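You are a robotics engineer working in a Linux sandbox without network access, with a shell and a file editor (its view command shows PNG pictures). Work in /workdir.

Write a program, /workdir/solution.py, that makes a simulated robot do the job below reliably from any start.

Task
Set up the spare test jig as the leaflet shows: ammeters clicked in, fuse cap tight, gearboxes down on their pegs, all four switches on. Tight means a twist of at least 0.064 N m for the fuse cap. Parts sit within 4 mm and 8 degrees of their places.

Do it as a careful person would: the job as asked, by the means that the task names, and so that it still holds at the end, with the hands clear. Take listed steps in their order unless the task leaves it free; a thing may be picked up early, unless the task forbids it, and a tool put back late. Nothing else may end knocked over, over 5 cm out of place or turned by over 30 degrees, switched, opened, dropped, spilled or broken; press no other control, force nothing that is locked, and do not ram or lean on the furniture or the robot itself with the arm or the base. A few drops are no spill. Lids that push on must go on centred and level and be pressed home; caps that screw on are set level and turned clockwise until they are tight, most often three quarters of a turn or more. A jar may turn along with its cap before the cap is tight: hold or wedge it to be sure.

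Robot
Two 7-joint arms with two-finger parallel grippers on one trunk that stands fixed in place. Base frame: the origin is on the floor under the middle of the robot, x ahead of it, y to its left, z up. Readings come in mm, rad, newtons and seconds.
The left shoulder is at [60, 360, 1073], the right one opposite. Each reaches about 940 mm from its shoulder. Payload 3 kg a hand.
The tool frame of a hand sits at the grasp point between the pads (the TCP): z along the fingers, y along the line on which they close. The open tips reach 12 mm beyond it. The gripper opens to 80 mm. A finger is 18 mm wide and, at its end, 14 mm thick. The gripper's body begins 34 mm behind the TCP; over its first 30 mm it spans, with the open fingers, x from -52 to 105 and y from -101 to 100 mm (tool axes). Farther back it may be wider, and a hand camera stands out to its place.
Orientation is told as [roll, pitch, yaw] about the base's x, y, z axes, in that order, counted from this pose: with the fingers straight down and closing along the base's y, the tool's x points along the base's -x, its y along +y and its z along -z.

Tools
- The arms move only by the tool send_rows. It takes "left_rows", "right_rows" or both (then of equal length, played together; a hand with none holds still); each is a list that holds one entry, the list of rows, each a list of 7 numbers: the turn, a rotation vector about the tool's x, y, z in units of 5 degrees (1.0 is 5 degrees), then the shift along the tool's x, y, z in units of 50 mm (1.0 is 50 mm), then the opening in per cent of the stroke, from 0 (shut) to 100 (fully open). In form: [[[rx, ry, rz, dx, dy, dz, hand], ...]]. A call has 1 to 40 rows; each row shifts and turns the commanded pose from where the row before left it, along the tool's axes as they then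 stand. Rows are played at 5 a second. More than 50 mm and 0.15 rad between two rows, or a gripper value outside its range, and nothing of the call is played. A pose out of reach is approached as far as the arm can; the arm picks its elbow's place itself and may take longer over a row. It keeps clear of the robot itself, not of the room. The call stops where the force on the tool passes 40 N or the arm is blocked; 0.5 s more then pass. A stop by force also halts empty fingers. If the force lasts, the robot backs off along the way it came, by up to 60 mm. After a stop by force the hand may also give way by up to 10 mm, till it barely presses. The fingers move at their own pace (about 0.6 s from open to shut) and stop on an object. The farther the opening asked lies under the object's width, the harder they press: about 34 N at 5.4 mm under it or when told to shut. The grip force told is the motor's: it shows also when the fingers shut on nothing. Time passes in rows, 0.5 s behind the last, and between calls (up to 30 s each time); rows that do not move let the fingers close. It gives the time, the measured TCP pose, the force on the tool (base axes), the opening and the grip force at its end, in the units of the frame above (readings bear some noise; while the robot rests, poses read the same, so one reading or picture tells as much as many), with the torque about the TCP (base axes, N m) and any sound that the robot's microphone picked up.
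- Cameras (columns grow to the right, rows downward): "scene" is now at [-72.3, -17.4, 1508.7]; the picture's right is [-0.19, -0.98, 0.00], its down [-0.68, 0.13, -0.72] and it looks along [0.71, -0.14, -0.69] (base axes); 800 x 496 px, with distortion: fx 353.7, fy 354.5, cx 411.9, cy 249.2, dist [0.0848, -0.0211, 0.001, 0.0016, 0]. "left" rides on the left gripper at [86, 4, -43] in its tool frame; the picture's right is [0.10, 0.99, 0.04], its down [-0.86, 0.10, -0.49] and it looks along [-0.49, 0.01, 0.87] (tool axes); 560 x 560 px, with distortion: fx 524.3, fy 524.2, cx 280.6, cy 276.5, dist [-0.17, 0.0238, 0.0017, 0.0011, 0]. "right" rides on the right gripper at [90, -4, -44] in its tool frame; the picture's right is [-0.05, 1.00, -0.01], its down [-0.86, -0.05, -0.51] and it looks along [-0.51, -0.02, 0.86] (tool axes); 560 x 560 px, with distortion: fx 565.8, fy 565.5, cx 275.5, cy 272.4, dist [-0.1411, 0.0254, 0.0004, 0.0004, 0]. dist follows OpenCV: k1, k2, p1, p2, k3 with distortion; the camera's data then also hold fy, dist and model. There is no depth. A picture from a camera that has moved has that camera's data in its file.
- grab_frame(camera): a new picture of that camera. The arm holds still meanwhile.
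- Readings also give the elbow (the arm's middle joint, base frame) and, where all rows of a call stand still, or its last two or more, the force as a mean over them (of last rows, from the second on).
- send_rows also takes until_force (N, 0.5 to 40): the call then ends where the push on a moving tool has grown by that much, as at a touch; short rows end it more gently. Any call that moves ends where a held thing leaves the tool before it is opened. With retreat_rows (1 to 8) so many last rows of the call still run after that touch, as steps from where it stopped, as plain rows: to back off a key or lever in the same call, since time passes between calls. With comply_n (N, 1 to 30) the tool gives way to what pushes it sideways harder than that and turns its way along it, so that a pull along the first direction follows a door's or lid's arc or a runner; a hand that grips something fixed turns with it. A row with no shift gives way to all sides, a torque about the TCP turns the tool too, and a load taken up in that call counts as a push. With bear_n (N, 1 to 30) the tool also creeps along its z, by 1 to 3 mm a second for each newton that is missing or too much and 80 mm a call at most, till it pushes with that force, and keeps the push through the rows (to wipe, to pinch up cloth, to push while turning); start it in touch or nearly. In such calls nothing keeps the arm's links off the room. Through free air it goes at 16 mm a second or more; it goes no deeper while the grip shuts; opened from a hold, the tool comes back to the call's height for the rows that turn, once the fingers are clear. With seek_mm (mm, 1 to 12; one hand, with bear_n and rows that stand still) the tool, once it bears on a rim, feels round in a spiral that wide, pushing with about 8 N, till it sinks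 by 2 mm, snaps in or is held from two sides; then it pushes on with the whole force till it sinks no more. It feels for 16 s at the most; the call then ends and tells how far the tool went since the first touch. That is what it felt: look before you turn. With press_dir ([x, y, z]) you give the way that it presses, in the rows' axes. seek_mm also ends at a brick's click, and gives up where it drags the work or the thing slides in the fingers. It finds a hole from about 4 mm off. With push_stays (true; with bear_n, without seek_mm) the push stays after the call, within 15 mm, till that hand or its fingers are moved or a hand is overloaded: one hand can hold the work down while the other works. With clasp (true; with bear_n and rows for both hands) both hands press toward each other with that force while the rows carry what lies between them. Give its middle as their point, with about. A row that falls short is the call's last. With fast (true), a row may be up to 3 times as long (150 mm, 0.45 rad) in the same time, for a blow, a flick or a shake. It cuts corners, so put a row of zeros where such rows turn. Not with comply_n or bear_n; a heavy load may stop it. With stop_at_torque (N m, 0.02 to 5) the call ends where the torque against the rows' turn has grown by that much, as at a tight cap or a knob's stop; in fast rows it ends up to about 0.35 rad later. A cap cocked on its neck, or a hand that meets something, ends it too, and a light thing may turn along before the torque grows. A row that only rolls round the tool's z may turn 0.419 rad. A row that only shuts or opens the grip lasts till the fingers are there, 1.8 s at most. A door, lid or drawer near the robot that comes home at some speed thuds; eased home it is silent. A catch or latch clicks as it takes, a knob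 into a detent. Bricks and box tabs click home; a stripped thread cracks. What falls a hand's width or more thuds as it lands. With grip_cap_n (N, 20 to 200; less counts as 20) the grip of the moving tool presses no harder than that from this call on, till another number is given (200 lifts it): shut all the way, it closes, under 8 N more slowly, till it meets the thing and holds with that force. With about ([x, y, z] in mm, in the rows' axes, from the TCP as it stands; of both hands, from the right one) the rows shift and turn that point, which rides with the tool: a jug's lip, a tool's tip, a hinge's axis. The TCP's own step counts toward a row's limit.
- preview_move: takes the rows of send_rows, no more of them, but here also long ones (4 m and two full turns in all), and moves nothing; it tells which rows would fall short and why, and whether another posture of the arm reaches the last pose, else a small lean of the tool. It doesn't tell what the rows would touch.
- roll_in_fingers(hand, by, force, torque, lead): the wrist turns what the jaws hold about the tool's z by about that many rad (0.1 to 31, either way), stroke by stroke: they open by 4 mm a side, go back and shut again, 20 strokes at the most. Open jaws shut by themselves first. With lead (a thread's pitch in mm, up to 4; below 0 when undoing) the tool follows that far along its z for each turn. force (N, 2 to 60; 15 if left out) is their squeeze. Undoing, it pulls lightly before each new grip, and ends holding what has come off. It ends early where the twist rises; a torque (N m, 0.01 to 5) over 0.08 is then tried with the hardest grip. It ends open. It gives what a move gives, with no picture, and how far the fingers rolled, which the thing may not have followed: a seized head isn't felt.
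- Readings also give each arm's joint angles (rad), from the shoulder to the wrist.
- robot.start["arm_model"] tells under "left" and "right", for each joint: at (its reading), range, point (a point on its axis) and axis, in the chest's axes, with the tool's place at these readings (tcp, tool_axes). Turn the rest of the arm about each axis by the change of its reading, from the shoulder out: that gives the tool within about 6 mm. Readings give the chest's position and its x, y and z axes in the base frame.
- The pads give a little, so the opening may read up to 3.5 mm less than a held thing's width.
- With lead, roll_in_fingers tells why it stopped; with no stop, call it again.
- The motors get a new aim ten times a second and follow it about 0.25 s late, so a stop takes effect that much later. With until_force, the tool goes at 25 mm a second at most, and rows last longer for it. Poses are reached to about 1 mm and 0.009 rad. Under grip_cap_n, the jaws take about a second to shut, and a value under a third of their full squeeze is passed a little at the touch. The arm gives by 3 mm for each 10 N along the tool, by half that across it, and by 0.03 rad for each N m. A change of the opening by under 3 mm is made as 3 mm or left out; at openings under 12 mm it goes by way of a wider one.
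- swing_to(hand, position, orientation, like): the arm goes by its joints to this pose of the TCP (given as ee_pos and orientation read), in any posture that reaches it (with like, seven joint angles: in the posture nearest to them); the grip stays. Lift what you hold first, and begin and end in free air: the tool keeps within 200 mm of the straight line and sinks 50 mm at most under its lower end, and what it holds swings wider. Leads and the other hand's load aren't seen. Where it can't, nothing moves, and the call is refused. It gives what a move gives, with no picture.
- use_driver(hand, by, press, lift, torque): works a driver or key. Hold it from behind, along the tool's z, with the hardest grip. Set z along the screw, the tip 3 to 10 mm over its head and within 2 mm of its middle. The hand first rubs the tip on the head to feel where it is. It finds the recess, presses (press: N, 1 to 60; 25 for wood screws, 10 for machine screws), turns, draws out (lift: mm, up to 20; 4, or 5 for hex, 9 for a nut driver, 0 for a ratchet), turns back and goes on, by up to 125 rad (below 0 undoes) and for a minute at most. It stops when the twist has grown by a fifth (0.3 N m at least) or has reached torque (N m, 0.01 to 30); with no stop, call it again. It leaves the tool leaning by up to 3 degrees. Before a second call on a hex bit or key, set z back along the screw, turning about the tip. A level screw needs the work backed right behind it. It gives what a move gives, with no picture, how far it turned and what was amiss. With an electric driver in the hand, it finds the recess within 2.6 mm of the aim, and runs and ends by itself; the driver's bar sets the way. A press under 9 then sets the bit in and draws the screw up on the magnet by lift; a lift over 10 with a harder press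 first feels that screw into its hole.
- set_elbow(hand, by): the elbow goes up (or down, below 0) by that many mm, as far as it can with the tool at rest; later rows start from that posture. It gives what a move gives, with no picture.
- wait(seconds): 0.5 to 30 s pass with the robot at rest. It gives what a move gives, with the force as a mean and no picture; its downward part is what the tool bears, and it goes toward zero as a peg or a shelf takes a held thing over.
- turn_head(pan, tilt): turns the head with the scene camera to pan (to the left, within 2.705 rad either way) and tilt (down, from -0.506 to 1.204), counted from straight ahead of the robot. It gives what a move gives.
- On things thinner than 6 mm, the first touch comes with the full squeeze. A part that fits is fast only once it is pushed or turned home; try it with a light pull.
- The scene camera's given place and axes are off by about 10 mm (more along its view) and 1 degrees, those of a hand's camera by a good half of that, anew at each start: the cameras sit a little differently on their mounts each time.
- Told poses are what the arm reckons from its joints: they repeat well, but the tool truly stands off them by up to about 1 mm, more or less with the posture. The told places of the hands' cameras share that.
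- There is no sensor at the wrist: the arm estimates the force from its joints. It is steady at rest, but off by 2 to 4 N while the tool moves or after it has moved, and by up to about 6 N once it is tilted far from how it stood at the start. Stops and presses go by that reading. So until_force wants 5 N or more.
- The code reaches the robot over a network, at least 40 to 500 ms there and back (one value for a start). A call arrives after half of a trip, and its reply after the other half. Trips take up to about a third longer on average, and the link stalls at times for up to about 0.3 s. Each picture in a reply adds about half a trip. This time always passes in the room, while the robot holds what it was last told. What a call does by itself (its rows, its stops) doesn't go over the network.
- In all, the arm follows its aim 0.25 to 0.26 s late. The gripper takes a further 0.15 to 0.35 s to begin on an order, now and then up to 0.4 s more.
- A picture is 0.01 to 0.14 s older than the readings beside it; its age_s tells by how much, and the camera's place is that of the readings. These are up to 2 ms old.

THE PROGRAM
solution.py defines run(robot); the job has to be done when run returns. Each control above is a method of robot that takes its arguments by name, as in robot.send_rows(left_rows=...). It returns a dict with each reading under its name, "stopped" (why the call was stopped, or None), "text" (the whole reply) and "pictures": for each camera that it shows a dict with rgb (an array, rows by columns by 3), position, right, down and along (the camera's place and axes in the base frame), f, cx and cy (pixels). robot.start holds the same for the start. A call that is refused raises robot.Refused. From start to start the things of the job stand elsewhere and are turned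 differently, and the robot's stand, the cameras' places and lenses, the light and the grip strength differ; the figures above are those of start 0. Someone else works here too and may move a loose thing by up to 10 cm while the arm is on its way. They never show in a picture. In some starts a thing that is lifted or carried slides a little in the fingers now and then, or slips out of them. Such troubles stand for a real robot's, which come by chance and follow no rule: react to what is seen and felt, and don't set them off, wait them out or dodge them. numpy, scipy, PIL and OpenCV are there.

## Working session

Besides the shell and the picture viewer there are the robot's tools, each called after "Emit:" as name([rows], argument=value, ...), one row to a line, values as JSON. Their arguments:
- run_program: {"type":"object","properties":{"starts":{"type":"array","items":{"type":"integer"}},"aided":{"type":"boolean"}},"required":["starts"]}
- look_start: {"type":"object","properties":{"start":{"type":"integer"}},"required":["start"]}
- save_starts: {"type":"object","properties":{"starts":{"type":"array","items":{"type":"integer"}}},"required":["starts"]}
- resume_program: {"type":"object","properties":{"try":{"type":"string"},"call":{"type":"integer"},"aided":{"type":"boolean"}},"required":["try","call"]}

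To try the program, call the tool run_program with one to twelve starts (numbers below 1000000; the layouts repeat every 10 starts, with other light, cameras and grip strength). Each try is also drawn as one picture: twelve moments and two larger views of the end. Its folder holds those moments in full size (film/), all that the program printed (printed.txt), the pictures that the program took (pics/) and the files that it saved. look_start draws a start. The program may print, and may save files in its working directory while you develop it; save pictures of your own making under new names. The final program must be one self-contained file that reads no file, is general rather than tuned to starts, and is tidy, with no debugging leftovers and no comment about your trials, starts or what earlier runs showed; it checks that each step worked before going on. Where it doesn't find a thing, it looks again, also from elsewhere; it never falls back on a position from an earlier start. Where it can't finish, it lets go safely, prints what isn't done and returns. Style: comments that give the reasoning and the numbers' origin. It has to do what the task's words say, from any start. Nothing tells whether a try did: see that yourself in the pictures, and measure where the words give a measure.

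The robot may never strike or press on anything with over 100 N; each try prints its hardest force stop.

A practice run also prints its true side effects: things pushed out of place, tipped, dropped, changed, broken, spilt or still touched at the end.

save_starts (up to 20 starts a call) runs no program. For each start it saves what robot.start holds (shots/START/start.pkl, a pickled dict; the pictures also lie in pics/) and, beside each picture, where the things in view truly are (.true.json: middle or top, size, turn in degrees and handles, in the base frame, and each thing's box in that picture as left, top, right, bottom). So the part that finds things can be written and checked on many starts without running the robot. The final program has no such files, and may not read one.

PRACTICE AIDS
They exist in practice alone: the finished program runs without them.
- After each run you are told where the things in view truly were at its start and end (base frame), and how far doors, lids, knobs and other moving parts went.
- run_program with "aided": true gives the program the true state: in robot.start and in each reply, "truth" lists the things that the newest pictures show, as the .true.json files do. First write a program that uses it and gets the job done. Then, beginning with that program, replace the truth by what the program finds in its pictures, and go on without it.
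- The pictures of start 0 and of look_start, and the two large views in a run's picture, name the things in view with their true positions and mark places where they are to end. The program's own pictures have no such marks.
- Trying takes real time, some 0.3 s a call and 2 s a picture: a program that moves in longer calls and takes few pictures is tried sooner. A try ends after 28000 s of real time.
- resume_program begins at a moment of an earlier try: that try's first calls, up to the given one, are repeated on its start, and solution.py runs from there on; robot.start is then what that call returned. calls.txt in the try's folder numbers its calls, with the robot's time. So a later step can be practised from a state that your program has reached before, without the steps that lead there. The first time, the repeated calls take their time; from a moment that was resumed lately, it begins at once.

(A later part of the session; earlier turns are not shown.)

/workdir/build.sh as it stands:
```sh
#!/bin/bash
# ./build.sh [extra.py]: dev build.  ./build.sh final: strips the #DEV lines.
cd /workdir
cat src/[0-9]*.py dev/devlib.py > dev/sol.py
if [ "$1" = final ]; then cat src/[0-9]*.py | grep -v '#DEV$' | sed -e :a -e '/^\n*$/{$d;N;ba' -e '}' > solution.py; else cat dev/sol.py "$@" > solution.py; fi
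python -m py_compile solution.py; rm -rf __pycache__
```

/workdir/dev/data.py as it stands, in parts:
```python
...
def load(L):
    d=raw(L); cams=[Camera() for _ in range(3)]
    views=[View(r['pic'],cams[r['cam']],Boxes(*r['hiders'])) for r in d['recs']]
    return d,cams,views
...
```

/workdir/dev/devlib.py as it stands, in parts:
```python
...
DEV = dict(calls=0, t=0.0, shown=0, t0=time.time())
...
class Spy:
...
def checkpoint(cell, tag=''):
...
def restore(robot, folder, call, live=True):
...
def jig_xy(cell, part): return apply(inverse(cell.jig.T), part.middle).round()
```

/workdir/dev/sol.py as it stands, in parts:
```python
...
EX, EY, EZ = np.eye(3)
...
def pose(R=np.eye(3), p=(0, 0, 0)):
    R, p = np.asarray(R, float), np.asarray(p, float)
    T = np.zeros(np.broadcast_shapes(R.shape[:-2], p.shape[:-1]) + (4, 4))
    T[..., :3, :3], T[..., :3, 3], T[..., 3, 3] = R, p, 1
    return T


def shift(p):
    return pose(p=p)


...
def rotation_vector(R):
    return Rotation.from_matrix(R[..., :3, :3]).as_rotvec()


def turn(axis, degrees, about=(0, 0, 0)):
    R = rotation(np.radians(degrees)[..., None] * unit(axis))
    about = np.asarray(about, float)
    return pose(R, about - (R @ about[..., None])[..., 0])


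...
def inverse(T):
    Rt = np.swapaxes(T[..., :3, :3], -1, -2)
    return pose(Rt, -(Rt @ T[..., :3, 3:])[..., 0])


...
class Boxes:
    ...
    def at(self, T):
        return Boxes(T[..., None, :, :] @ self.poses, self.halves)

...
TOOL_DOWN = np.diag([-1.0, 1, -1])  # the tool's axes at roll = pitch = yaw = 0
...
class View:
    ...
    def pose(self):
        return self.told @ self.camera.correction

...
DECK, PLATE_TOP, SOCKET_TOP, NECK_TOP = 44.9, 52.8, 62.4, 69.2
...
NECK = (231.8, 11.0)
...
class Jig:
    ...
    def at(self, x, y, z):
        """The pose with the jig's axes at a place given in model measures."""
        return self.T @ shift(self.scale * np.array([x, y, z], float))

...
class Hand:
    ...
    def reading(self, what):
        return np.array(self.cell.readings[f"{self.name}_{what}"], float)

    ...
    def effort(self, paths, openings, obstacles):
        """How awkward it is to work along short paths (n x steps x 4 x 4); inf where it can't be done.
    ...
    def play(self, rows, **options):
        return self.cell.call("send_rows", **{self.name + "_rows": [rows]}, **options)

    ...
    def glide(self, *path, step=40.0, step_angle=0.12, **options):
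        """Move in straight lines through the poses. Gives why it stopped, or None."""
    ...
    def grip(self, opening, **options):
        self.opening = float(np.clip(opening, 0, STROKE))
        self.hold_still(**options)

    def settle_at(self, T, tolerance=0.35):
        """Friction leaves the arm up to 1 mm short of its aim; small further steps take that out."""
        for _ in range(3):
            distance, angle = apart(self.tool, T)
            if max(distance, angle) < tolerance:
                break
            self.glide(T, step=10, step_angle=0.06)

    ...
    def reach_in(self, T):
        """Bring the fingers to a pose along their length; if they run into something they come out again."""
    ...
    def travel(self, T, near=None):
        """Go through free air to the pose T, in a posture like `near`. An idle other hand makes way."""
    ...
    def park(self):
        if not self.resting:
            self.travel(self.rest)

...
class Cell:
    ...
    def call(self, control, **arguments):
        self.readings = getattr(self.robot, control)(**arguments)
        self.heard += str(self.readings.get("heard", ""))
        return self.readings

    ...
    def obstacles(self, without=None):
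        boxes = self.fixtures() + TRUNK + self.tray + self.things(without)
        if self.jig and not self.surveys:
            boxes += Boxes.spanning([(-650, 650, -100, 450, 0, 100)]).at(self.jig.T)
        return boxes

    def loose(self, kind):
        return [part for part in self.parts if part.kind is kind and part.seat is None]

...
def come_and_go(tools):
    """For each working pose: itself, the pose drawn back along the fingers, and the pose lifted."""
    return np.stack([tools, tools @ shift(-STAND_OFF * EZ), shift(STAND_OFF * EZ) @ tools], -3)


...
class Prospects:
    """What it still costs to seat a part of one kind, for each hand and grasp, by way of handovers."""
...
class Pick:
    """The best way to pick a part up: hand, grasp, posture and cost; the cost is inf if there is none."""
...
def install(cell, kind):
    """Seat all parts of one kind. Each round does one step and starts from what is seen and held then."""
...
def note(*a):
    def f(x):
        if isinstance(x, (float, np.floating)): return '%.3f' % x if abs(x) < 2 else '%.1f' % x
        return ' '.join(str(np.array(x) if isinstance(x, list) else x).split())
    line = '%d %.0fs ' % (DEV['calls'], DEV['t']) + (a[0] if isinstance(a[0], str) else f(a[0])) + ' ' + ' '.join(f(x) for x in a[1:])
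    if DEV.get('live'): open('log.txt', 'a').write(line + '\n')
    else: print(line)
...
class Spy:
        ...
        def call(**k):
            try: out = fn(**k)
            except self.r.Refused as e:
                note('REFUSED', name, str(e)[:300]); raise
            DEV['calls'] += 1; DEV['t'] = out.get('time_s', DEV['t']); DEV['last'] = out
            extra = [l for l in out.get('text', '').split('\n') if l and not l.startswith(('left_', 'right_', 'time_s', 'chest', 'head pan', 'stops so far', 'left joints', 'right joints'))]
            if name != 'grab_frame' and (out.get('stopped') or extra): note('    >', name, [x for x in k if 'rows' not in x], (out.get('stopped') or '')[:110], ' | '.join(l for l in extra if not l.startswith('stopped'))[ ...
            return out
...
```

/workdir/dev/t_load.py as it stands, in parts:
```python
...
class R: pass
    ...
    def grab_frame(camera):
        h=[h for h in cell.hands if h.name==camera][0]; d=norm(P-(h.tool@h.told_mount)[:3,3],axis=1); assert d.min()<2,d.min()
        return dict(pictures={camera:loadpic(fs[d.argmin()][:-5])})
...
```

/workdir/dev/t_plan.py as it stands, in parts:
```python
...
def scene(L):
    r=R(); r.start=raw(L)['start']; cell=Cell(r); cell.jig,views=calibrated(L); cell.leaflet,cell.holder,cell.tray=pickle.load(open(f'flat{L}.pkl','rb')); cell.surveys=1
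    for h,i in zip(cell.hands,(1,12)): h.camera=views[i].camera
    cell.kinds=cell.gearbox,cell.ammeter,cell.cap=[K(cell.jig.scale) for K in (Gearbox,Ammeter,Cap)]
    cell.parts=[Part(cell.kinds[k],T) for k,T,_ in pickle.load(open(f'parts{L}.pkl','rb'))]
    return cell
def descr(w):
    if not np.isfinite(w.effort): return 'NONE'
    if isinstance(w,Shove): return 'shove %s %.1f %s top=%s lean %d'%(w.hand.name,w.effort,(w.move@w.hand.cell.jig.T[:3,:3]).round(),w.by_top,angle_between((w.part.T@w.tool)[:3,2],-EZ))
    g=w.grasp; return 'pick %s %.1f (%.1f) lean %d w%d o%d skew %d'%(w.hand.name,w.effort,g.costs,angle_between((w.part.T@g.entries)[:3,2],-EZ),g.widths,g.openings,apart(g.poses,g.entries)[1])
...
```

```bash
cd /workdir; cut -c1-330 runs/021_start0/log.txt
```

```text
45 0s CHECKPOINT 
49 88s   review ammeter [242. 131. 16.] 0.922 1.035
49 88s   review fuse cap [305. 128. 15.] 0.735 1.369
49 88s     searched 0.735 1.369
49 88s SHOVE fuse cap [305. 127. 16.] right 16.9 [ -46.59 -173.87 0. ] True [-0. -0. -1.]
52 102s   last look 0.888 44.6 0.182
54 106s   reach None [-0.16 0.39 0.42] 0.266 [ 0.6 1.1 -1.8]
55 107s     > send_rows ['until_force'] stopped in row 5 (right hand): the force on the tool changed by as much as was asked; the commanded pose now l 
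57 116s CHECKPOINT 
61 127s   review ammeter [537. 207. 13.] 0.150 4.9
61 127s     searched 0.368 72.2
61 127s   review ammeter [518. 63. 13.] 0.174 2.9
61 127s     searched 0.354 83.7
61 127s   review fuse cap [484. 124. 16.] 0.419 5.3
61 127s     searched 0.495 28.2
67 137s   seed ammeter [328. 348.] 0.627 0
67 137s   seed ammeter [484. 124.] 0.553 0.249
67 137s   seed ammeter [320. 368.] 0.471 0
67 137s   seed ammeter [204. 340.] 0.445 0
67 137s   seed ammeter [308. 340.] 0.433 0
67 137s   seed ammeter [188. 356.] 0.338 0
67 137s   seed ammeter [228. 340.] 0.301 0
73 148s   seed ammeter [284. 104.] 0.879 0
73 148s   seed ammeter [284. 128.] 0.701 0
73 148s   seed ammeter [480. 120.] 0.572 0.318
73 148s   seed ammeter [604. 468.] 0.504 0
73 148s   seed ammeter [604. 444.] 0.378 0
73 148s   seed ammeter [276. 84.] 0.312 0
73 148s   seed ammeter [384. -20.] 0.288 0.326
73 148s   seed ammeter [212. 168.] 0.288 0
79 160s   seed fuse cap [484. 124.] 1.091 0.661
79 160s CHECKPOINT 
83 169s   review fuse cap [479. 126. 15.] 0.707 0.415
83 169s     searched 0.707 0.415
83 169s PICK fuse cap [479. 126. 15.] right 5.2 2.8 [[-0.94 0.34 0. ] [-0.32 -0.88 -0.34] [ 1.52 4.18 8.89]] 20.5 30.5
86 175s   last look 0.663 38.7 0.229
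88 179s     > send_rows ['until_force'] stopped in row 9 (right hand): the force on the tool changed by as much as was asked; the commanded pose now l 
88 179s   reach stopped in row 9 (right hand): the force on the tool changed by as much as was asked; the commanded pose now lies on the row's line, as far along as the tool got [ 0.04 -0.46 -18.56] 0.320 [0.7 1.8 0.3]
89 180s SETBACK the fingers met something on the way in
89 180s CHECKPOINT 
93 191s   review fuse cap [478. 126. 16.] 0.689 1.634
93 191s     searched 0.689 1.634
93 191s PICK fuse cap [478. 128. 16.] right 6.8 4.6 [[ 0.94 -0.34 0. ] [-0.26 -0.72 -0.64] [ 1.52 4.18 14.82]] 20.5 30.5
96 197s   last look 0.900 51.2 0.429
98 201s     > send_rows ['until_force'] stopped in row 9 (right hand): the force on the tool changed by as much as was asked; the commanded pose now l 
98 201s   reach stopped in row 9 (right hand): the force on the tool changed by as much as was asked; the commanded pose now lies on the row's line, as far along as the tool got [ 0.41 1.25 -24.75] 0.697 [ 0.7 -0.1 -0.7]
99 202s SETBACK the fingers met something on the way in
99 202s CHECKPOINT 
103 211s   review fuse cap [479. 127. 16.] 0.716 2.6
103 211s     searched 0.716 2.6
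103 211s PICK fuse cap [476. 128. 16.] right 12.5 6.9 [[-0.94 0.34 0. ] [-0.34 -0.94 0. ] [ 1.52 4.18 1.98]] 20.5 30.5
106 215s   last look 0.828 44.0 0.157
108 219s     > send_rows ['until_force'] stopped in row 9 (right hand): the force on the tool changed by as much as was asked; the commanded pose now l 
108 219s   reach stopped in row 9 (right hand): the force on the tool changed by as much as was asked; the commanded pose now lies on the row's line, as far along as the tool got [ 0.38 0.34 -17.26] 0.260 [0.8 2.4 1.8]
109 221s SETBACK the fingers met something on the way in
109 221s CHECKPOINT 
109 221s SEARCH 
151 287s   review gearbox [-228. 106. 39.] 0.800 0.768
151 287s   review gearbox [-452. 157. 38.] 0.934 0.455
151 287s   review gearbox [-383. 45. 46.] 0.883 0.386
151 287s   review gearbox [-297. 217. 44.] 0.821 0.981
151 287s   review ammeter [242. 130. 17.] 0.929 1.627
151 287s   review ammeter [399. -36. 13.] 0.949 1.942
151 287s   review fuse cap [476. 128. 16.] 0.834 0.578
151 287s   seed ammeter [320. 360.] 0.862 0.305
151 287s   seed ammeter [-116. 432.] 0.678 0.284
151 287s   seed ammeter [-88. 336.] 0.643 0.276
151 287s   seed ammeter [328. 380.] 0.607 0.357
151 287s   seed ammeter [300. 352.] 0.580 0.365
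151 287s   seed ammeter [136. 360.] 0.559 0.314
151 287s   seed ammeter [-600. -48.] 0.537 0.322
151 287s   seed ammeter [ 12. 348.] 0.512 0.329
151 287s   seed ammeter [480. 124.] 0.487 0.256
151 287s   seed ammeter [-116. 456.] 0.481 0.264
151 287s   seed ammeter [-600. -24.] 0.463 0.287
151 287s   seed ammeter [-104. 352.] 0.434 0.279
151 287s   seed ammeter [-600. 176.] 0.433 0.224
151 287s   seed ammeter [-212. 180.] 0.426 0.296
151 287s   seed ammeter [376. -28.] 0.425 0.389
151 287s   seed ammeter [-68. 328.] 0.422 0.284
151 287s   seed ammeter [164. 196.] 0.644 0.358
151 287s   seed ammeter [-48. 184.] 0.621 0.352
151 287s   seed ammeter [-156. 200.] 0.570 0.292
151 287s   seed ammeter [144. 188.] 0.535 0.396
151 287s   seed ammeter [ 52. 188.] 0.525 0.341
151 287s   seed ammeter [-176. 20.] 0.522 0.421
151 287s   seed ammeter [24. -8.] 0.503 0.326
151 287s   seed ammeter [-176. -8.] 0.494 0.399
151 287s   seed ammeter [196. 104.] 0.463 0.361
151 287s   seed ammeter [148. 212.] 0.414 0.381
151 287s   seed ammeter [-76. -12.] 0.413 0.325
151 287s   seed ammeter [-136. 192.] 0.412 0.374
151 287s   seed ammeter [28. 20.] 0.406 0.331
151 287s   seed ammeter [52. 0.] 0.382 0.350
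151 287s   seed ammeter [196. 128.] 0.377 0.452
151 287s   seed ammeter [-160. 36.] 0.364 0.373
151 287s CHECKPOINT 
155 314s   review fuse cap [477. 129. 16.] 0.686 0.456
155 314s     searched 0.686 0.456
155 314s PICK fuse cap [476. 129. 16.] right 21.6 6.2 [[-0. -0. -1. ] [ 0.17 -0.98 0. ] [-0.69 3.89 -3.76]] 36.6 46.6
158 319s   last look 0.428 48.4 0.105
160 324s   reach None [0.27 0.2 0.2 ] 0.481 [ 0.8 0.2 -0.4]
161 326s   shut 36.6 36.6 33.5 [ 0.7 0.3 -0.6]
162 328s CHECKPOINT 
162 328s options [inf] inf
162 328s PUT DOWN [386.24 122.99 10.22] [-0.17 0.98 0. ] 34.1 60.0
164 337s     > send_rows ['until_force'] stopped in row 15 (right hand): the force on the tool changed by as much as was asked; the commanded pose now 
166 340s CHECKPOINT 
170 348s   review fuse cap [384. 126. 10.] 1.049 2.1
170 348s PICK fuse cap [382. 125. 10.] right 8.2 5.1 [[-0.98 -0.17 0. ] [ 0.17 -0.97 -0.17] [-1.2 6.81 8.89]] 20.5 30.5
173 352s   last look 0.999 43.4 0.175
175 356s   reach None [ 0.54 -0.2 -0.1 ] 0.417 [ 0.8 2.4 -1.7]
176 357s   shut 18.9 20.5 33.9 [ 0.7 2.3 -1.7]
177 360s CHECKPOINT 
177 360s options [5.96] inf
177 360s SEAT fuse cap 0 right [-0.12 0.98 -0.18]
185 376s   load 2 0.940 1.633
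190 384s     > send_rows ['until_force'] stopped in row 9 (right hand): the force on the tool changed by as much as was asked; the commanded pose now l 
190 384s   lowered [-0.03 -0.28 6.83] [0.4 0.9 0.1]
191 402s     > send_rows ['bear_n' 'seek_mm' 'press_dir']  the right tool went since the first touch: [-0.1, 0.0, -0.2]
192 403s     > send_rows ['until_force'] stopped in row 3 (right hand): the force on the tool changed by as much as was asked; the commanded pose now l 
192 403s   lowered [-0.05 0.9 1.53] [-4.7 0.4 0.9]
194 403s   load 1 0.705 0.472
194 403s   in [0.2 1.23 1.34] 1.827
198 408s   SEATED 0.753 [0.07 1.77 1.37] 2.2
198 408s CHECKPOINT cap
200 415s left 60 [inf inf inf inf inf inf inf inf inf inf inf inf inf] 0.000
200 415s left 90 [inf inf inf inf inf inf inf inf inf inf inf inf inf] 0.000
200 415s left 120 [inf inf inf inf inf inf inf inf inf inf inf inf inf] 0.000
200 415s left 150 [inf inf inf inf inf inf inf inf inf inf inf inf inf] 0.000
200 415s right 60 [7.14 6.46 6.05 6.04 6.52 7.03 8.15 7.39 6.74 6.27 6.22 6.51 7.4 ] 200.0
200 415s right 90 [17.96 15.1 13.71 14.82 15.51 15.82 55.31 50.59 19.67 15.46 13.68 14.84 17.71] 30.0
200 415s right 120 [37.9 29.95 29.15 33.22 35.15 inf inf inf 75.69 38.57 29.24 30.7 37.21] 210.0
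200 415s right 150 [inf inf inf inf inf inf inf inf inf inf inf inf inf] 0.000
200 415s chosen 20.0 30.0 15.7
205 425s   reach None [ 0.26 -0.2 1.12] 0.172 [-0.6 0.1 0.3]
210 430s start 0.440 [-0.16 -0.01 -0.05] w 31.8 F [-1.7 -0.1 -1.1] M [ 170. -170. -50.]
211 431s shut 0.327 [ 0.23 -0.34 -0.15] w 19.6 F [-4.9 0.7 -0.8] M [ 140. -170. -60.]
212 434s turned -29.9 [ 0.12 -0.46 -0.35] w 19.6 F [-4.7 1.4 -0.1] M [ -30. -190. -70.]
213 436s     > send_rows ['stop_at_torque'] stopped in row 6 (right hand): the torque grew by the amount asked; the commanded pose is now the measured one 
213 436s turned -45.7 [ 0.18 -0.4 -0.35] w 19.6 F [-0.7 1.5 -2. ] M [ 0. -70. 10.]
214 437s open -45.7 [ 0.18 -0.4 -0.35] w 32.5 F [ 0.1 1.6 -2.4] M [-20. -70. -10.]
214 437s [{'name': 'fuse cap', 'centre': [578.0, -372.0, 805.0], 'size': [20.0, 20.0, 37.0], 'yaw': -142.0, 'tilt': 0, 'foot_top_z': [786.0, 823.0]}] 
217 442s CHECKPOINT 
218 444s shut 0.309 [-0.01 -0.6 0.94] w 19.4 F [ 0.4 0.9 -0.7] M [ 30. 140. 20.]
219 446s turned -29.5 [ 0.1 -0.37 0.65] w 19.4 F [ 1.5 3.9 -2.5] M [-20. 30. 60.]
220 449s turned -59.8 [ 0.16 -0.06 0.54] w 19.4 F [ 4.9 0.4 -2. ] M [100. 30. -50.]
221 452s     > send_rows ['stop_at_torque'] stopped in row 9 (right hand): the torque grew by the amount asked; the commanded pose is now the measured one 
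221 452s turned -89.8 [0.1 0.21 0.44] w 19.4 F [ 1.5 1. -2.1] M [ 0. -70. 140.]
222 453s open -89.8 [0.2 0.22 0.44] w 32.3 F [ 0.6 0.6 -2.8] M [ 50. -110. 120.]
222 453s [{'name': 'fuse cap', 'centre': [578.0, -372.0, 804.0], 'size': [20.0, 20.0, 37.0], 'yaw': 125.0, 'tilt': 0, 'foot_top_z': [786.0, 823.0]}] 
224 458s CHECKPOINT 
225 460s shut 0.159 [ 0.05 -0.4 -0.56] w 19.2 F [-2.4 2.3 -2. ] M [-40. 150. 60.]
226 462s turned -29.9 [-0.14 -0.24 -0.75] w 19.2 F [-2.2 3.1 -0.3] M [-100. 20. -30.]
227 464s     > send_rows ['stop_at_torque'] stopped in row 4 (right hand): the torque grew by the amount asked; the commanded pose is now the measured one 
227 464s turned -40.3 [-0.14 -0.24 -0.75] w 19.2 F [ 0.5 1. -2.1] M [240. 0. 130.]
228 465s open -40.3 [-0.09 -0.03 -0.65] w 32.1 F [ 1.3 0.7 -2.3] M [240. -40. 120.]
228 465s [{'name': 'fuse cap', 'centre': [578.0, -372.0, 804.0], 'size': [20.0, 20.0, 37.0], 'yaw': 83.0, 'tilt': 0, 'foot_top_z': [786.0, 823.0]}] 
229 468s CHECKPOINT 
230 470s shut -0.035 [ 0.19 -0.54 0.14] w 19.4 F [-0.9 -1.7 -1.7] M [360. 80. -20.]
231 473s turned -30.0 [ 0.33 -0.42 0.04] w 19.4 F [ 0.7 1.2 -3. ] M [150. 10. -30.]
232 475s     > send_rows ['stop_at_torque'] stopped in row 8 (right hand): the torque grew by the amount asked; the commanded pose is now the measured one 
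232 475s turned -50.4 [ 0.33 -0.25 -0.06] w 19.4 F [ 2.1 0.1 -0.5] M [ 60. 190. 70.]
233 476s open -50.4 [ 0.24 -0.27 -0.06] w 32.5 F [ 2.3 0.8 -1.6] M [ 60. 160. 70.]
233 476s [{'name': 'fuse cap', 'centre': [578.0, -372.0, 804.0], 'size': [20.0, 20.0, 37.0], 'yaw': 33.0, 'tilt': 0, 'foot_top_z': [785.0, 823.0]}] 
237 482s CHECKPOINT 
238 484s shut -0.113 [0.85 0.04 0.45] w 19.2 F [ 1.7 1.2 -0.8] M [-20. 230. 80.]
239 486s turned -30.4 [ 0.88 -0.16 0.15] w 19.2 F [ 1. 2.9 -2.8] M [-30. 10. 10.]
240 489s     > send_rows ['stop_at_torque'] stopped in row 9 (right hand): the torque grew by the amount asked; the commanded pose is now the measured one 
240 489s turned -60.2 [ 0.66 -0.43 0.05] w 19.2 F [ 1.5 -0.8 -0.3] M [210. 60. 90.]
241 491s open -60.2 [ 0.66 -0.43 0.05] w 32.1 F [ 1.3 -0.8 -0.3] M [190. 70. 80.]
241 491s [{'name': 'fuse cap', 'centre': [578.0, -372.0, 804.0], 'size': [20.0, 20.0, 37.0], 'yaw': -28.0, 'tilt': 0, 'foot_top_z': [785.0, 822.0]}] 
245 497s CHECKPOINT 
```

```bash
cd /workdir/dev; cat > mkquick.py <<'E'
from t_plan import *
import os
keys={}
for L in range(10):
    cell=scene(L); d=f'/workdir/runs/../dev/q/q{L}'; os.makedirs(d,exist_ok=True); os.chdir(d); DEV.pop('saved',None); checkpoint(cell); os.chdir('/workdir/dev')
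    keys[round(float(cell.robot.start['pictures']['left']['f']),1)]=L
    c=cell.loose(cell.cap)[0]; print(L,jig_xy(cell,c),c.T[2,2],descr(Pick(cell,c,Prospects(cell,cell.cap))),round(cell.jig.scale,3),len(cell.parts))
pickle.dump(keys,open('q/keys.pkl','wb')); print(keys)
E
python mkquick.py 2>&1 | grep -v CHECK; cat >> devlib.py <<'E'
def quick(robot):
    L = pickle.load(open('/workdir/dev/q/keys.pkl', 'rb'))[round(float(robot.start['pictures']['left']['f']), 1)]
    cell = restore(Spy(robot), f'../dev/q/q{L}', 0)
    for hand in cell.hands: hand.park()
    return cell
E
```

```text
0 [305. 128.  15.] 0.014887117558217054 NONE 0.988 9
1 [267.  61.  10.] -0.008928418043676006 NONE 1.013 9
2 [245. -35.  11.] 0.0002451871302815987 NONE 1.052 8
3 [533.  45.  11.] -0.013137302340245028 pick right 3.4 (0.5) lean 10 w22 o32 skew 0 1.065 9
4 [411. 136.  17.] 0.04141548381455586 pick right 7.2 (2.0) lean 4 w39 o49 skew 0 1.08 9
5 [395.  -2.   9.] -0.021556872146192726 pick right 5.8 (1.5) lean 11 w19 o29 skew 0 0.927 9
6 [397. 264.   9.] 0.009158429257736538 NONE 0.934 9
7 [340. 377.  11.] -0.021308920647891125 NONE 1.006 9
8 [502.  79.  19.] -0.9999722334981341 NONE 1.082 9
9 [244. 296.  11.] -0.005502002898641956 pick right 6.6 (0.5) lean 10 w21 o31 skew 0 1.055 9
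{524.3: 0, 496.5: 1, 552.2: 2, 541.4: 3, 512.4: 4, 507.0: 5, 601.6: 6, 555.8: 7, 536.6: 8, 589.4: 9}
```

```bash
cd /workdir; cat > dev/e9.py <<'E'
def run(robot):
    cell = quick(robot); install(cell, cell.cap); cell.hands[0].park(); checkpoint(cell, 'cap')
    cap = [p for p in cell.parts if p.kind is cell.cap][0]; s = cell.jig.scale
    hub = cell.jig.at(*NECK, NECK_TOP + 10.5)
    starts = np.arange(0, 360, 5)
    hand = cell.hands[1]; stroke = 60
    first = hub @ turn(EZ, starts) @ pose(TOOL_DOWN) @ shift(-6 * EZ)
    paths = np.concatenate([come_and_go(first), turn(EZ, -np.arange(15, stroke + 1, 15), hub[:3, 3]) @ first[:, None]], 1)
    c, q = hand.effort(paths, 32, cell.obstacles(cap)); k = c.argmin(); note('chosen', starts[k], c[k])
    hand.grip(32); hand.travel(first[k] @ shift(-50 * EZ), q[k]); hand.reach_in(first[k]); hand.settle_at(first[k])
    def state(tag):
        note(tag, np.degrees(rotation_vector(hand.tool @ inverse(first[k]))[2]), (inverse(first[k]) @ hand.tool)[:3, 3], 'w', hand.width, 'F', hand.force, 'M', 1000 * hand.reading('moment'))
    def truth():
        out = cell.robot.grab_frame(camera=hand.name); t = [x for x in out.get('truth', []) if 'cap' in str(x)][0]; note('TRUTH', t['yaw'], t['foot_top_z'], t['tilt']); return t['yaw']
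    state('start'); yaw = truth(); same = 0
    for n in range(22):
        hand.grip(0, grip_cap_n=20); state('shut')
        r = hand.play([[0, 0, 0.6, 0, 0, 0, 0]] * 20, stop_at_torque=0.1); state('turned')
        hand.grip(32); y = truth(); same += abs(y - yaw) < 15; yaw = y
        hand.glide(first[k]); 
        if same >= 3: break
    checkpoint(cell)
    out = cell.call('roll_in_fingers', hand='right', by=0.6, force=15, torque=0.08, lead=1); state('rolled'); truth(); hand.opening = 32; hand.glide(first[k])
    out = cell.call('roll_in_fingers', hand='right', by=0.6, force=15, torque=0.12, lead=1); state('rolled'); truth(); hand.glide(first[k])
    for force, tq in ((20, 0.2), (20, 0.3), (20, 0.5), (200, 0.7), (200, 1.5)):
        hand.grip(0, grip_cap_n=force); state('shut %s' % force)
        r = hand.play([[0, 0, 0.6, 0, 0, 0, 0]] * 15, stop_at_torque=tq); state('turned %s' % tq)
        hand.grip(32); state('open'); truth(); hand.glide(first[k])
E
./build.sh dev/e9.py
```

```text
(no output)
```

Emit:
run_program(starts=[3], aided=true)

```text
start 3: the program ran to its end; ended at 160 s after 96 calls; force stops 0; side effects: the hand isn't clear of rj fuse; picture: runs/022_start3/film.png
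truly, at the start (base frame, mm): yellow gearbox middle [733.0, 372.0, 784.0], turned 86.0 degrees; yellow gearbox middle [622.0, 433.0, 784.0], turned 25.0 degrees; yellow gearbox middle [907.0, 488.0, 779.0], turned 117.0 degrees; yellow gearbox middle [856.0, 265.0, 778.0], turned -171.0 degrees; plug-in ammeter middle [706.0, -317.0, 765.0], turned 92.0 degrees; plug-in ammeter middle [849.0, -98.0, 751.0], turned 172.0 degrees; plug-in ammeter middle [871.0, -20.0, 762.0], turned 86.0 degrees; plug-in ammeter middle [826.0, -225.0, 757.0], turned 151.0 degrees; fuse cap middle [585.0, -442.0, 747.0], turned 62.0 degrees; spare jig second switch middle [579.0, 159.0, 804.0], turned to -0.0 degrees (shut 0.0, open 32.0); spare jig first switch middle [587.0, 266.0, 804.0], turned to -0.0 degrees (shut 0.0, open 32.0); spare jig third switch middle [572.0, 53.0, 804.0], turned to -0.0 degrees (shut 0.0, open 32.0); meter holder middle [731.0, -305.0, 752.0], turned -88.0 degrees; gearbox holder middle [724.0, 417.0, 743.0], turned -94.0 degrees
truly, at the end (base frame, mm): yellow gearbox middle [733.0, 372.0, 784.0], turned 86.0 degrees; yellow gearbox middle [622.0, 433.0, 784.0], turned 25.0 degrees; yellow gearbox middle [907.0, 488.0, 779.0], turned 117.0 degrees; yellow gearbox middle [856.0, 265.0, 778.0], turned -171.0 degrees; plug-in ammeter middle [706.0, -317.0, 765.0], turned 92.0 degrees; plug-in ammeter middle [849.0, -98.0, 751.0], turned 172.0 degrees; plug-in ammeter middle [871.0, -20.0, 762.0], turned 86.0 degrees; fuse cap middle [573.0, -154.0, 808.0], turned -157.0 degrees; spare jig fourth switch middle [565.0, -53.0, 804.0], turned to -0.0 degrees (shut 0.0, open 32.0); meter holder middle [731.0, -305.0, 752.0], turned -88.0 degrees
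truly, parts that move: spare jig second switch turns from 0 (shut) to 32 (open) degrees: -0 at the start, -0 to -0 on the way, -0 at the end; spare jig first switch turns from 0 (shut) to 32 (open) degrees: -0 at the start, -0 to -0 on the way, -0 at the end; spare jig third switch turns from 0 (shut) to 32 (open) degrees: -0 at the start, -0 to -0 on the way, -0 at the end; spare jig fourth switch turns from 0 (shut) to 32 (open) degrees: -0 at the start, -0 to -0 on the way, -0 at the end
```

```bash
cd /workdir; cut -c1-260 runs/022_start3/log.txt | sed 's/; the commanded pose.*now l//; s/; the commanded pose is now the measured one//'
```

```text
2 6s CHECKPOINT 
6 16s   review fuse cap [533. 45. 11.] 0.993 1.225
6 16s PICK fuse cap [534. 44. 11.] right 6.9 3.8 [[-1. -0. 0. ] [ 0. -0.98 -0.17] [ 0. 7.46 9.59]] 22.1 32.1
9 21s   last look 0.980 46.4 0.131
11 24s   reach None [-0.66 -0.16 0.74] 0.161 [-0.1 -1.1 0.5]
15 28s   shut 20.7 22.1 39.9 [ 0. -1.4 0.8]
16 30s CHECKPOINT 
16 30s options [5.79] inf
16 30s SEAT fuse cap 0 right [-0.11 0.98 -0.18]
23 44s   load 2 0.875 0.974
25 49s     > send_rows ['until_force'] stopped in row 11 (right hand): the force on the tool changed by as much as was asked; the commanded pose now 
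25 49s   lowered [-0.4 0.72 2.49] [ 1.9 -0.6 0.7]
27 49s   load 1 0.831 0.594
27 49s   in [-0.19 0.71 1.94] 2.1
31 53s   SEATED 0.774 [-0.25 0.98 1.56] 1.855
32 56s CHECKPOINT cap
32 56s chosen 200 6.7
37 65s   reach None [-0.12 0.09 0.67] 0.287 [-1.1 -1.5 1. ]
39 66s start -0.004 [ 0.22 -0.02 -0.03] w 30.4 F [ 0.3 -0.8 -0.1] M [ 30. 30. -110.]
40 66s TRUTH -91.0 [790. 830.] 0
41 68s shut -0.004 [ 0.21 -0.34 -0.03] w 20.7 F [ 2.8 0. -0.2] M [ 10. -60. -60.]
42 73s turned -60.2 [ 0.06 -0.17 0.27] w 20.7 F [-0.2 -0.3 0.1] M [ 100. 60. -100.]
44 74s TRUTH -151.0 [790. 830.] 0
46 78s shut 0.111 [ 0.36 -0.5 -0.03] w 20.7 F [ 2.5 -0.7 1. ] M [ 170. -80. -230.]
47 79s     > send_rows ['stop_at_torque'] stopped in row 3 (right hand): the torque grew by the amount asked 
47 79s turned -2.2 [ 0.36 -0.5 -0.03] w 20.7 F [ 0.9 0. -0.8] M [ 10. 190. -70.]
49 80s TRUTH -152.0 [790. 830.] 0
51 83s shut -0.118 [ 0.07 -0.58 -0.13] w 20.7 F [ 3.6 -0.9 0.3] M [ 120. 50. -120.]
52 88s turned -60.3 [ 0.04 -0.49 0.17] w 20.7 F [ 0.5 -1.6 0.9] M [180. 20. -10.]
54 89s TRUTH 149.0 [790. 830.] 0
56 93s shut 0.111 [-0.15 -0.54 -0.73] w 20.7 F [ 2.5 -0.2 0.8] M [ 90. -20. -210.]
57 94s     > send_rows ['stop_at_torque'] stopped in row 3 (right hand): the torque grew by the amount asked 
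57 94s turned -3.0 [-0.15 -0.54 -0.73] w 20.7 F [-0.2 -2.1 -0.1] M [220. 0. -20.]
59 96s TRUTH 147.0 [790. 830.] 0
61 98s shut -0.004 [-0.34 -0.6 -0.33] w 20.7 F [ 0.9 -1.4 1.4] M [ 210. -10. -160.]
62 100s     > send_rows ['stop_at_torque'] stopped in row 6 (right hand): the torque grew by the amount asked 
62 100s turned -13.2 [-0.31 -0.69 -0.23] w 20.7 F [-0.3 -1.2 0.8] M [ 190. -70. -130.]
64 101s TRUTH 135.0 [790. 830.] 0
65 102s CHECKPOINT 
66 109s     > roll_in_fingers ['hand' 'by' 'force' 'torque' 'lead']  fingers rolled: 0.593 | strokes: 1
66 109s rolled -34.4 [ 0.24 -0.43 -0.33] w 34.3 F [-0.2 -0.6 0.5] M [ 90. 30. -180.]
67 109s TRUTH 101.0 [790. 830.] 0
69 117s     > roll_in_fingers ['hand' 'by' 'force' 'torque' 'lead']  fingers rolled: 0.593 | strokes: 1
69 117s rolled -34.4 [ 0.11 -0.36 0.27] w 33.9 F [-0.2 -1.9 0.7] M [ 260. -30. -110.]
70 117s TRUTH 67.0 [789. 829.] 0
72 120s shut 20 -0.291 [-0.68 -0.49 0.47] w 21.1 F [-0.2 2.2 -0.3] M [ 30. -40. -130.]
73 124s turned 0.2 -45.0 [-0.48 -0.85 0.67] w 20.7 F [2.8 2.8 1.1] M [ 210. 10. -160.]
74 125s open -45.1 [-0.37 -1.23 0.67] w 32.0 F [-0.1 -1.2 1. ] M [ 220. -50. -170.]
75 125s TRUTH 22.0 [789. 829.] 0
77 129s shut 20 -0.118 [ 0.24 -0.43 -0.43] w 21.1 F [ 5.4 -1.2 0.1] M [ 300. -170. -60.]
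78 132s turned 0.3 -45.1 [ 0.18 -0.24 -0.23] w 21.1 F [ 2.1 0.8 -0.6] M [ 70. 10. -170.]
79 133s open -45.2 [ 0.17 0.9 -0.13] w 32.0 F [ 1.1 -0.3 1. ] M [130. 160. -30.]
80 133s TRUTH -22.0 [789. 829.] 0
82 137s shut 20 0.111 [ 0. -0.71 -0.33] w 21.1 F [ 3. -0.5 -0.3] M [100. 20. -40.]
83 141s turned 0.5 -45.0 [ 0. -0.71 -0.13] w 21.1 F [ 3.5 -0.9 0.4] M [ 210. 140. -100.]
84 142s open -45.0 [-0.52 0.39 -0.33] w 32.0 F [-0.5 -1.4 0.1] M [240. 90. -60.]
85 142s TRUTH -67.0 [789. 829.] 0
87 145s shut 200 -0.004 [ 0.68 -0.51 -0.13] w 20.7 F [ 3. -0.6 0.4] M [ 150. 70. -150.]
88 149s turned 0.7 -44.7 [ 0.54 -0.03 0.07] w 20.7 F [ 0. -0.9 -0.7] M [ 170. 50. -230.]
89 150s open -44.7 [ 0.47 -0.16 -0.03] w 31.6 F [ 0.4 -0.9 -0.6] M [ 190. 70. -210.]
90 150s TRUTH -111.0 [789. 829.] 0
92 153s shut 200 -0.119 [ 0.11 -0.36 -0.03] w 20.7 F [ 1.3 -1.2 0.4] M [130. -30. -40.]
93 157s turned 1.5 -45.1 [ 0.09 -0.27 0.17] w 20.7 F [-0.6 -0.8 0.3] M [140. 30. -80.]
94 158s open -45.1 [ 0.09 -0.27 0.07] w 31.6 F [-0.1 -1.1 0.3] M [140. 30. -70.]
95 158s TRUTH -157.0 [788. 828.] 0
```

```bash
cd /workdir; cat > dev/e10.py <<'E'
def run(robot):
    cell = restore(Spy(robot), '022_start3', 65); DEV['calls'] = 96
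    hand = cell.hands[1]
    hub = cell.jig.at(*NECK, NECK_TOP + 10.5)
    first = hub @ turn(EZ, 200) @ pose(TOOL_DOWN) @ shift(-6 * EZ)
    def state(tag):
        note(tag, np.degrees(rotation_vector(hand.tool @ inverse(first))[2]), (inverse(first) @ hand.tool)[:3, 3], 'w', hand.width, 'F', hand.force, 'M', 1000 * hand.reading('moment'))
    def truth():
        out = cell.robot.grab_frame(camera=hand.name); t = [x for x in out.get('truth', []) if 'cap' in str(x)][0]; note('TRUTH', t['yaw'], t['foot_top_z'], t['tilt']); return t['yaw']
    state('start'); yaw = truth(); same = 0
    for n in range(16):
        out = cell.call('roll_in_fingers', hand='right', by=1.0, force=15, torque=0.08, lead=1.5); state('rolled'); y = truth(); same += abs(y - yaw) < 15; yaw = y
        note({k: v for k, v in out.items() if not k.startswith(('left', 'right', 'chest', 'head', 'text', 'truth', 'pictures'))})
        hand.opening = 32; hand.glide(first)
        if same >= 3: break
    checkpoint(cell)
    for tq in (0.1, 0.12, 0.16):
        out = cell.call('roll_in_fingers', hand='right', by=1.0, force=15, torque=tq, lead=1.5); state('rolled'); truth(); hand.glide(first)
    for force, tq in ((20, 0.2), (20, 0.3), (20, 0.5), (200, 0.7), (200, 1.5)):
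        hand.grip(0, grip_cap_n=force); state('shut %s' % force)
        r = hand.play([[0, 0, 0.6, 0, 0, 0, 0]] * 15, stop_at_torque=tq); state('turned %s' % tq)
        hand.grip(32); state('open'); truth(); hand.glide(first)
E
./build.sh dev/e10.py
```

```text
(no output)
```

Emit:
resume_program(try="022_start3", call=96, aided=true)

```text
start 3: the program ran to its end; ended at 320 s after 56 calls; force stops 0; side effects: the hand isn't clear of rj fuse; picture: runs/023_start3/film.png
truly, at the start (base frame, mm): yellow gearbox middle [733.0, 372.0, 784.0], turned 86.0 degrees; yellow gearbox middle [622.0, 433.0, 784.0], turned 25.0 degrees; yellow gearbox middle [907.0, 488.0, 779.0], turned 117.0 degrees; yellow gearbox middle [856.0, 265.0, 778.0], turned -171.0 degrees; plug-in ammeter middle [706.0, -317.0, 765.0], turned 92.0 degrees; plug-in ammeter middle [849.0, -98.0, 751.0], turned 172.0 degrees; plug-in ammeter middle [871.0, -20.0, 762.0], turned 86.0 degrees; plug-in ammeter middle [826.0, -225.0, 757.0], turned 151.0 degrees; fuse cap middle [585.0, -442.0, 747.0], turned 62.0 degrees; spare jig second switch middle [579.0, 159.0, 804.0], turned to -0.0 degrees (shut 0.0, open 32.0); spare jig first switch middle [587.0, 266.0, 804.0], turned to -0.0 degrees (shut 0.0, open 32.0); spare jig third switch middle [572.0, 53.0, 804.0], turned to -0.0 degrees (shut 0.0, open 32.0); meter holder middle [731.0, -305.0, 752.0], turned -88.0 degrees; gearbox holder middle [724.0, 417.0, 743.0], turned -94.0 degrees
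truly, at the end (base frame, mm): yellow gearbox middle [733.0, 372.0, 784.0], turned 86.0 degrees; yellow gearbox middle [622.0, 433.0, 784.0], turned 25.0 degrees; yellow gearbox middle [907.0, 488.0, 779.0], turned 117.0 degrees; yellow gearbox middle [856.0, 265.0, 778.0], turned -171.0 degrees; plug-in ammeter middle [706.0, -317.0, 765.0], turned 92.0 degrees; plug-in ammeter middle [849.0, -98.0, 751.0], turned 172.0 degrees; plug-in ammeter middle [871.0, -20.0, 762.0], turned 86.0 degrees; fuse cap middle [573.0, -154.0, 808.0], turned 6.0 degrees; spare jig fourth switch middle [565.0, -53.0, 804.0], turned to -0.0 degrees (shut 0.0, open 32.0); spare jig third switch middle [572.0, 53.0, 804.0], turned to -0.0 degrees (shut 0.0, open 32.0); meter holder middle [731.0, -305.0, 752.0], turned -88.0 degrees; spare jig second switch middle [579.0, 159.0, 804.0], turned to -0.0 degrees (shut 0.0, open 32.0); spare jig first switch middle [587.0, 266.0, 804.0], turned to -0.0 degrees (shut 0.0, open 32.0)
truly, parts that move: spare jig second switch turns from 0 (shut) to 32 (open) degrees: -0 at the start, -0 to -0 on the way, -0 at the end; spare jig first switch turns from 0 (shut) to 32 (open) degrees: -0 at the start, -0 to -0 on the way, -0 at the end; spare jig third switch turns from 0 (shut) to 32 (open) degrees: -0 at the start, -0 to -0 on the way, -0 at the end; spare jig fourth switch turns from 0 (shut) to 32 (open) degrees: -0 at the start, -0 to -0 on the way, -0 at the end
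```

```bash
cd /workdir; cut -c1-300 runs/023_start3/log.txt | sed 's/; the commanded pose.*now l//; s/; the commanded pose is now the measured one//' | grep -v "> roll"
```

```text
96 0s start -0.176 [-0.44 0.1 -0.23] w 31.6 F [-0.6 -1.4 0.2] M [ 260. -60. -120.]
97 0s TRUTH -157.0 [788. 828.] 0
98 169s rolled -57.4 [-0.35 -0.91 -0.23] w 33.1 F [-0.7 -1. 0.3] M [ 170. -20. -110.]
99 169s TRUTH 147.0 [788. 828.] 0
99 169s {'stopped': None, 'time_s': 169.1, 'fingers rolled': 0.995, 'strokes': 1} 
101 178s rolled -57.3 [ 0.07 -0.58 -0.33] w 32.8 F [-0.3 -1.7 0.4] M [ 330. 140. -170.]
102 178s TRUTH 91.0 [788. 828.] 0
102 178s {'stopped': None, 'time_s': 178.3, 'fingers rolled': 0.995, 'strokes': 1} 
104 188s rolled -57.2 [ 0.24 -0.43 -0.03] w 32.8 F [ 0.7 -0.3 0.5] M [ 150. 70. -140.]
105 188s TRUTH 34.0 [788. 828.] 0
105 188s {'stopped': None, 'time_s': 187.6, 'fingers rolled': 0.995, 'strokes': 1} 
107 203s rolled -15.8 [-0.27 -0.47 -0.13] w 32.8 F [ 0.1 -0.8 -0.7] M [ 190. 20. -130.]
108 203s TRUTH 17.0 [788. 828.] 0
108 203s {'stopped': 'the twist at the wrist rose to the torque asked for', 'time_s': 202.8, 'fingers rolled': 0.192, 'strokes': 2} 
110 216s rolled -2.2 [-0.12 -0.64 -0.63] w 33.1 F [-1.3 -0.1 -0.3] M [ 110. -120. -90.]
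111 216s TRUTH 14.0 [788. 828.] 0
111 216s {'stopped': 'the twist at the wrist rose to the torque asked for', 'time_s': 216.2, 'fingers rolled': 0.017, 'strokes': 2} 
113 229s rolled -2.2 [-0.31 -0.69 -0.13] w 33.1 F [-0.1 -1.2 0. ] M [ 210. 20. -160.]
114 229s TRUTH 11.0 [788. 828.] 0
114 229s {'stopped': 'the twist at the wrist rose to the torque asked for', 'time_s': 229.0, 'fingers rolled': 0.035, 'strokes': 2} 
116 242s rolled -1.608 [-0.22 -0.67 -0.33] w 32.8 F [-0.4 -1.9 0.1] M [230. -60. 0.]
117 242s TRUTH 9.0 [788. 828.] 0
117 242s {'stopped': 'the twist at the wrist rose to the torque asked for', 'time_s': 241.7, 'fingers rolled': 0.017, 'strokes': 2} 
118 243s CHECKPOINT 
119 255s rolled -2.9 [-0.05 -0.52 -0.53] w 33.1 F [-1.7 -1.2 0.4] M [ 150. -110. -130.]
120 255s TRUTH 9.0 [788. 828.] 0
122 267s rolled -2.6 [ 0.1 -0.68 -0.33] w 33.1 F [0.2 0.1 0.4] M [ 130. 70. -160.]
123 267s TRUTH 9.0 [788. 828.] 0
125 280s rolled -9.1 [-0.27 -0.47 -0.33] w 33.1 F [ 0.5 -1.2 -0.2] M [160. 50. -90.]
126 280s TRUTH 8.0 [788. 828.] 0
128 283s shut 20 0.282 [-0.3 -0.38 -0.33] w 20.7 F [-0.1 1.3 0.6] M [ 200. -130. -120.]
129 285s     > send_rows ['stop_at_torque'] stopped in row 4 (right hand): the torque grew by the amount asked 
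129 285s turned 0.2 -8.7 [ 0.02 -0.39 -0.23] w 21.1 F [ 0.2 -0.4 0.6] M [ 10. -20. -180.]
130 286s open -8.7 [ 0.02 -0.39 -0.23] w 32.0 F [ 0. -0.6 0.6] M [ 0. -20. -70.]
131 286s TRUTH 6.0 [788. 828.] 0
133 288s shut 20 0.226 [-0.08 -0.42 -0.63] w 20.7 F [ 2.6 -1.6 1.9] M [ 210. 40. -170.]
134 290s     > send_rows ['stop_at_torque'] stopped in row 3 (right hand): the torque grew by the amount asked 
134 290s turned 0.3 -7.0 [-0.46 -0.53 -0.63] w 21.1 F [ 1. -1.5 0.7] M [ 260. 20. -220.]
135 291s open -7.0 [-0.49 -0.43 -0.53] w 32.0 F [ 0.2 -1.5 0.2] M [ 240. 10. -150.]
136 291s TRUTH 6.0 [788. 828.] 0
138 294s shut 20 0.168 [ 0.26 -0.53 -0.63] w 20.7 F [ 2.6 -0.1 0.3] M [ 60. -40. -90.]
139 298s turned 0.5 -44.7 [ 0.28 -0.21 -0.73] w 21.1 F [-1.9 -0.8 -0.4] M [ 120. -140. 80.]
140 300s open -44.7 [ 0.31 -0.31 -0.73] w 32.0 F [-1.4 -0.4 -0.5] M [ 110. -130. -70.]
141 300s TRUTH 6.0 [788. 828.] 0
143 303s shut 200 -0.233 [-0.66 -0.58 0.07] w 20.3 F [ 2. -1. -0.1] M [ 150. -40. -170.]
144 309s turned 0.7 -44.8 [-0.28 -0.79 -0.13] w 20.7 F [ 2.9 -0.7 2. ] M [100. -40. 40.]
145 310s open -45.1 [-0.22 0.79 0.37] w 31.6 F [ 0.3 -0.8 0.3] M [ 160. 90. -110.]
146 310s TRUTH 6.0 [788. 828.] 0
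148 313s shut 200 -0.004 [-0.27 -0.47 -0.03] w 20.3 F [ 1.5 0.3 -0.5] M [ 220. -130. -100.]
149 317s turned 1.5 -44.5 [-0.09 -0.74 -0.23] w 20.7 F [-0.2 -1.2 0.7] M [280. -20. 50.]
150 318s open -45.0 [-0.09 -0.74 -0.23] w 31.6 F [ 0.3 -0.6 0.5] M [ 170. 10. -190.]
151 318s TRUTH 6.0 [788. 828.] 0
```

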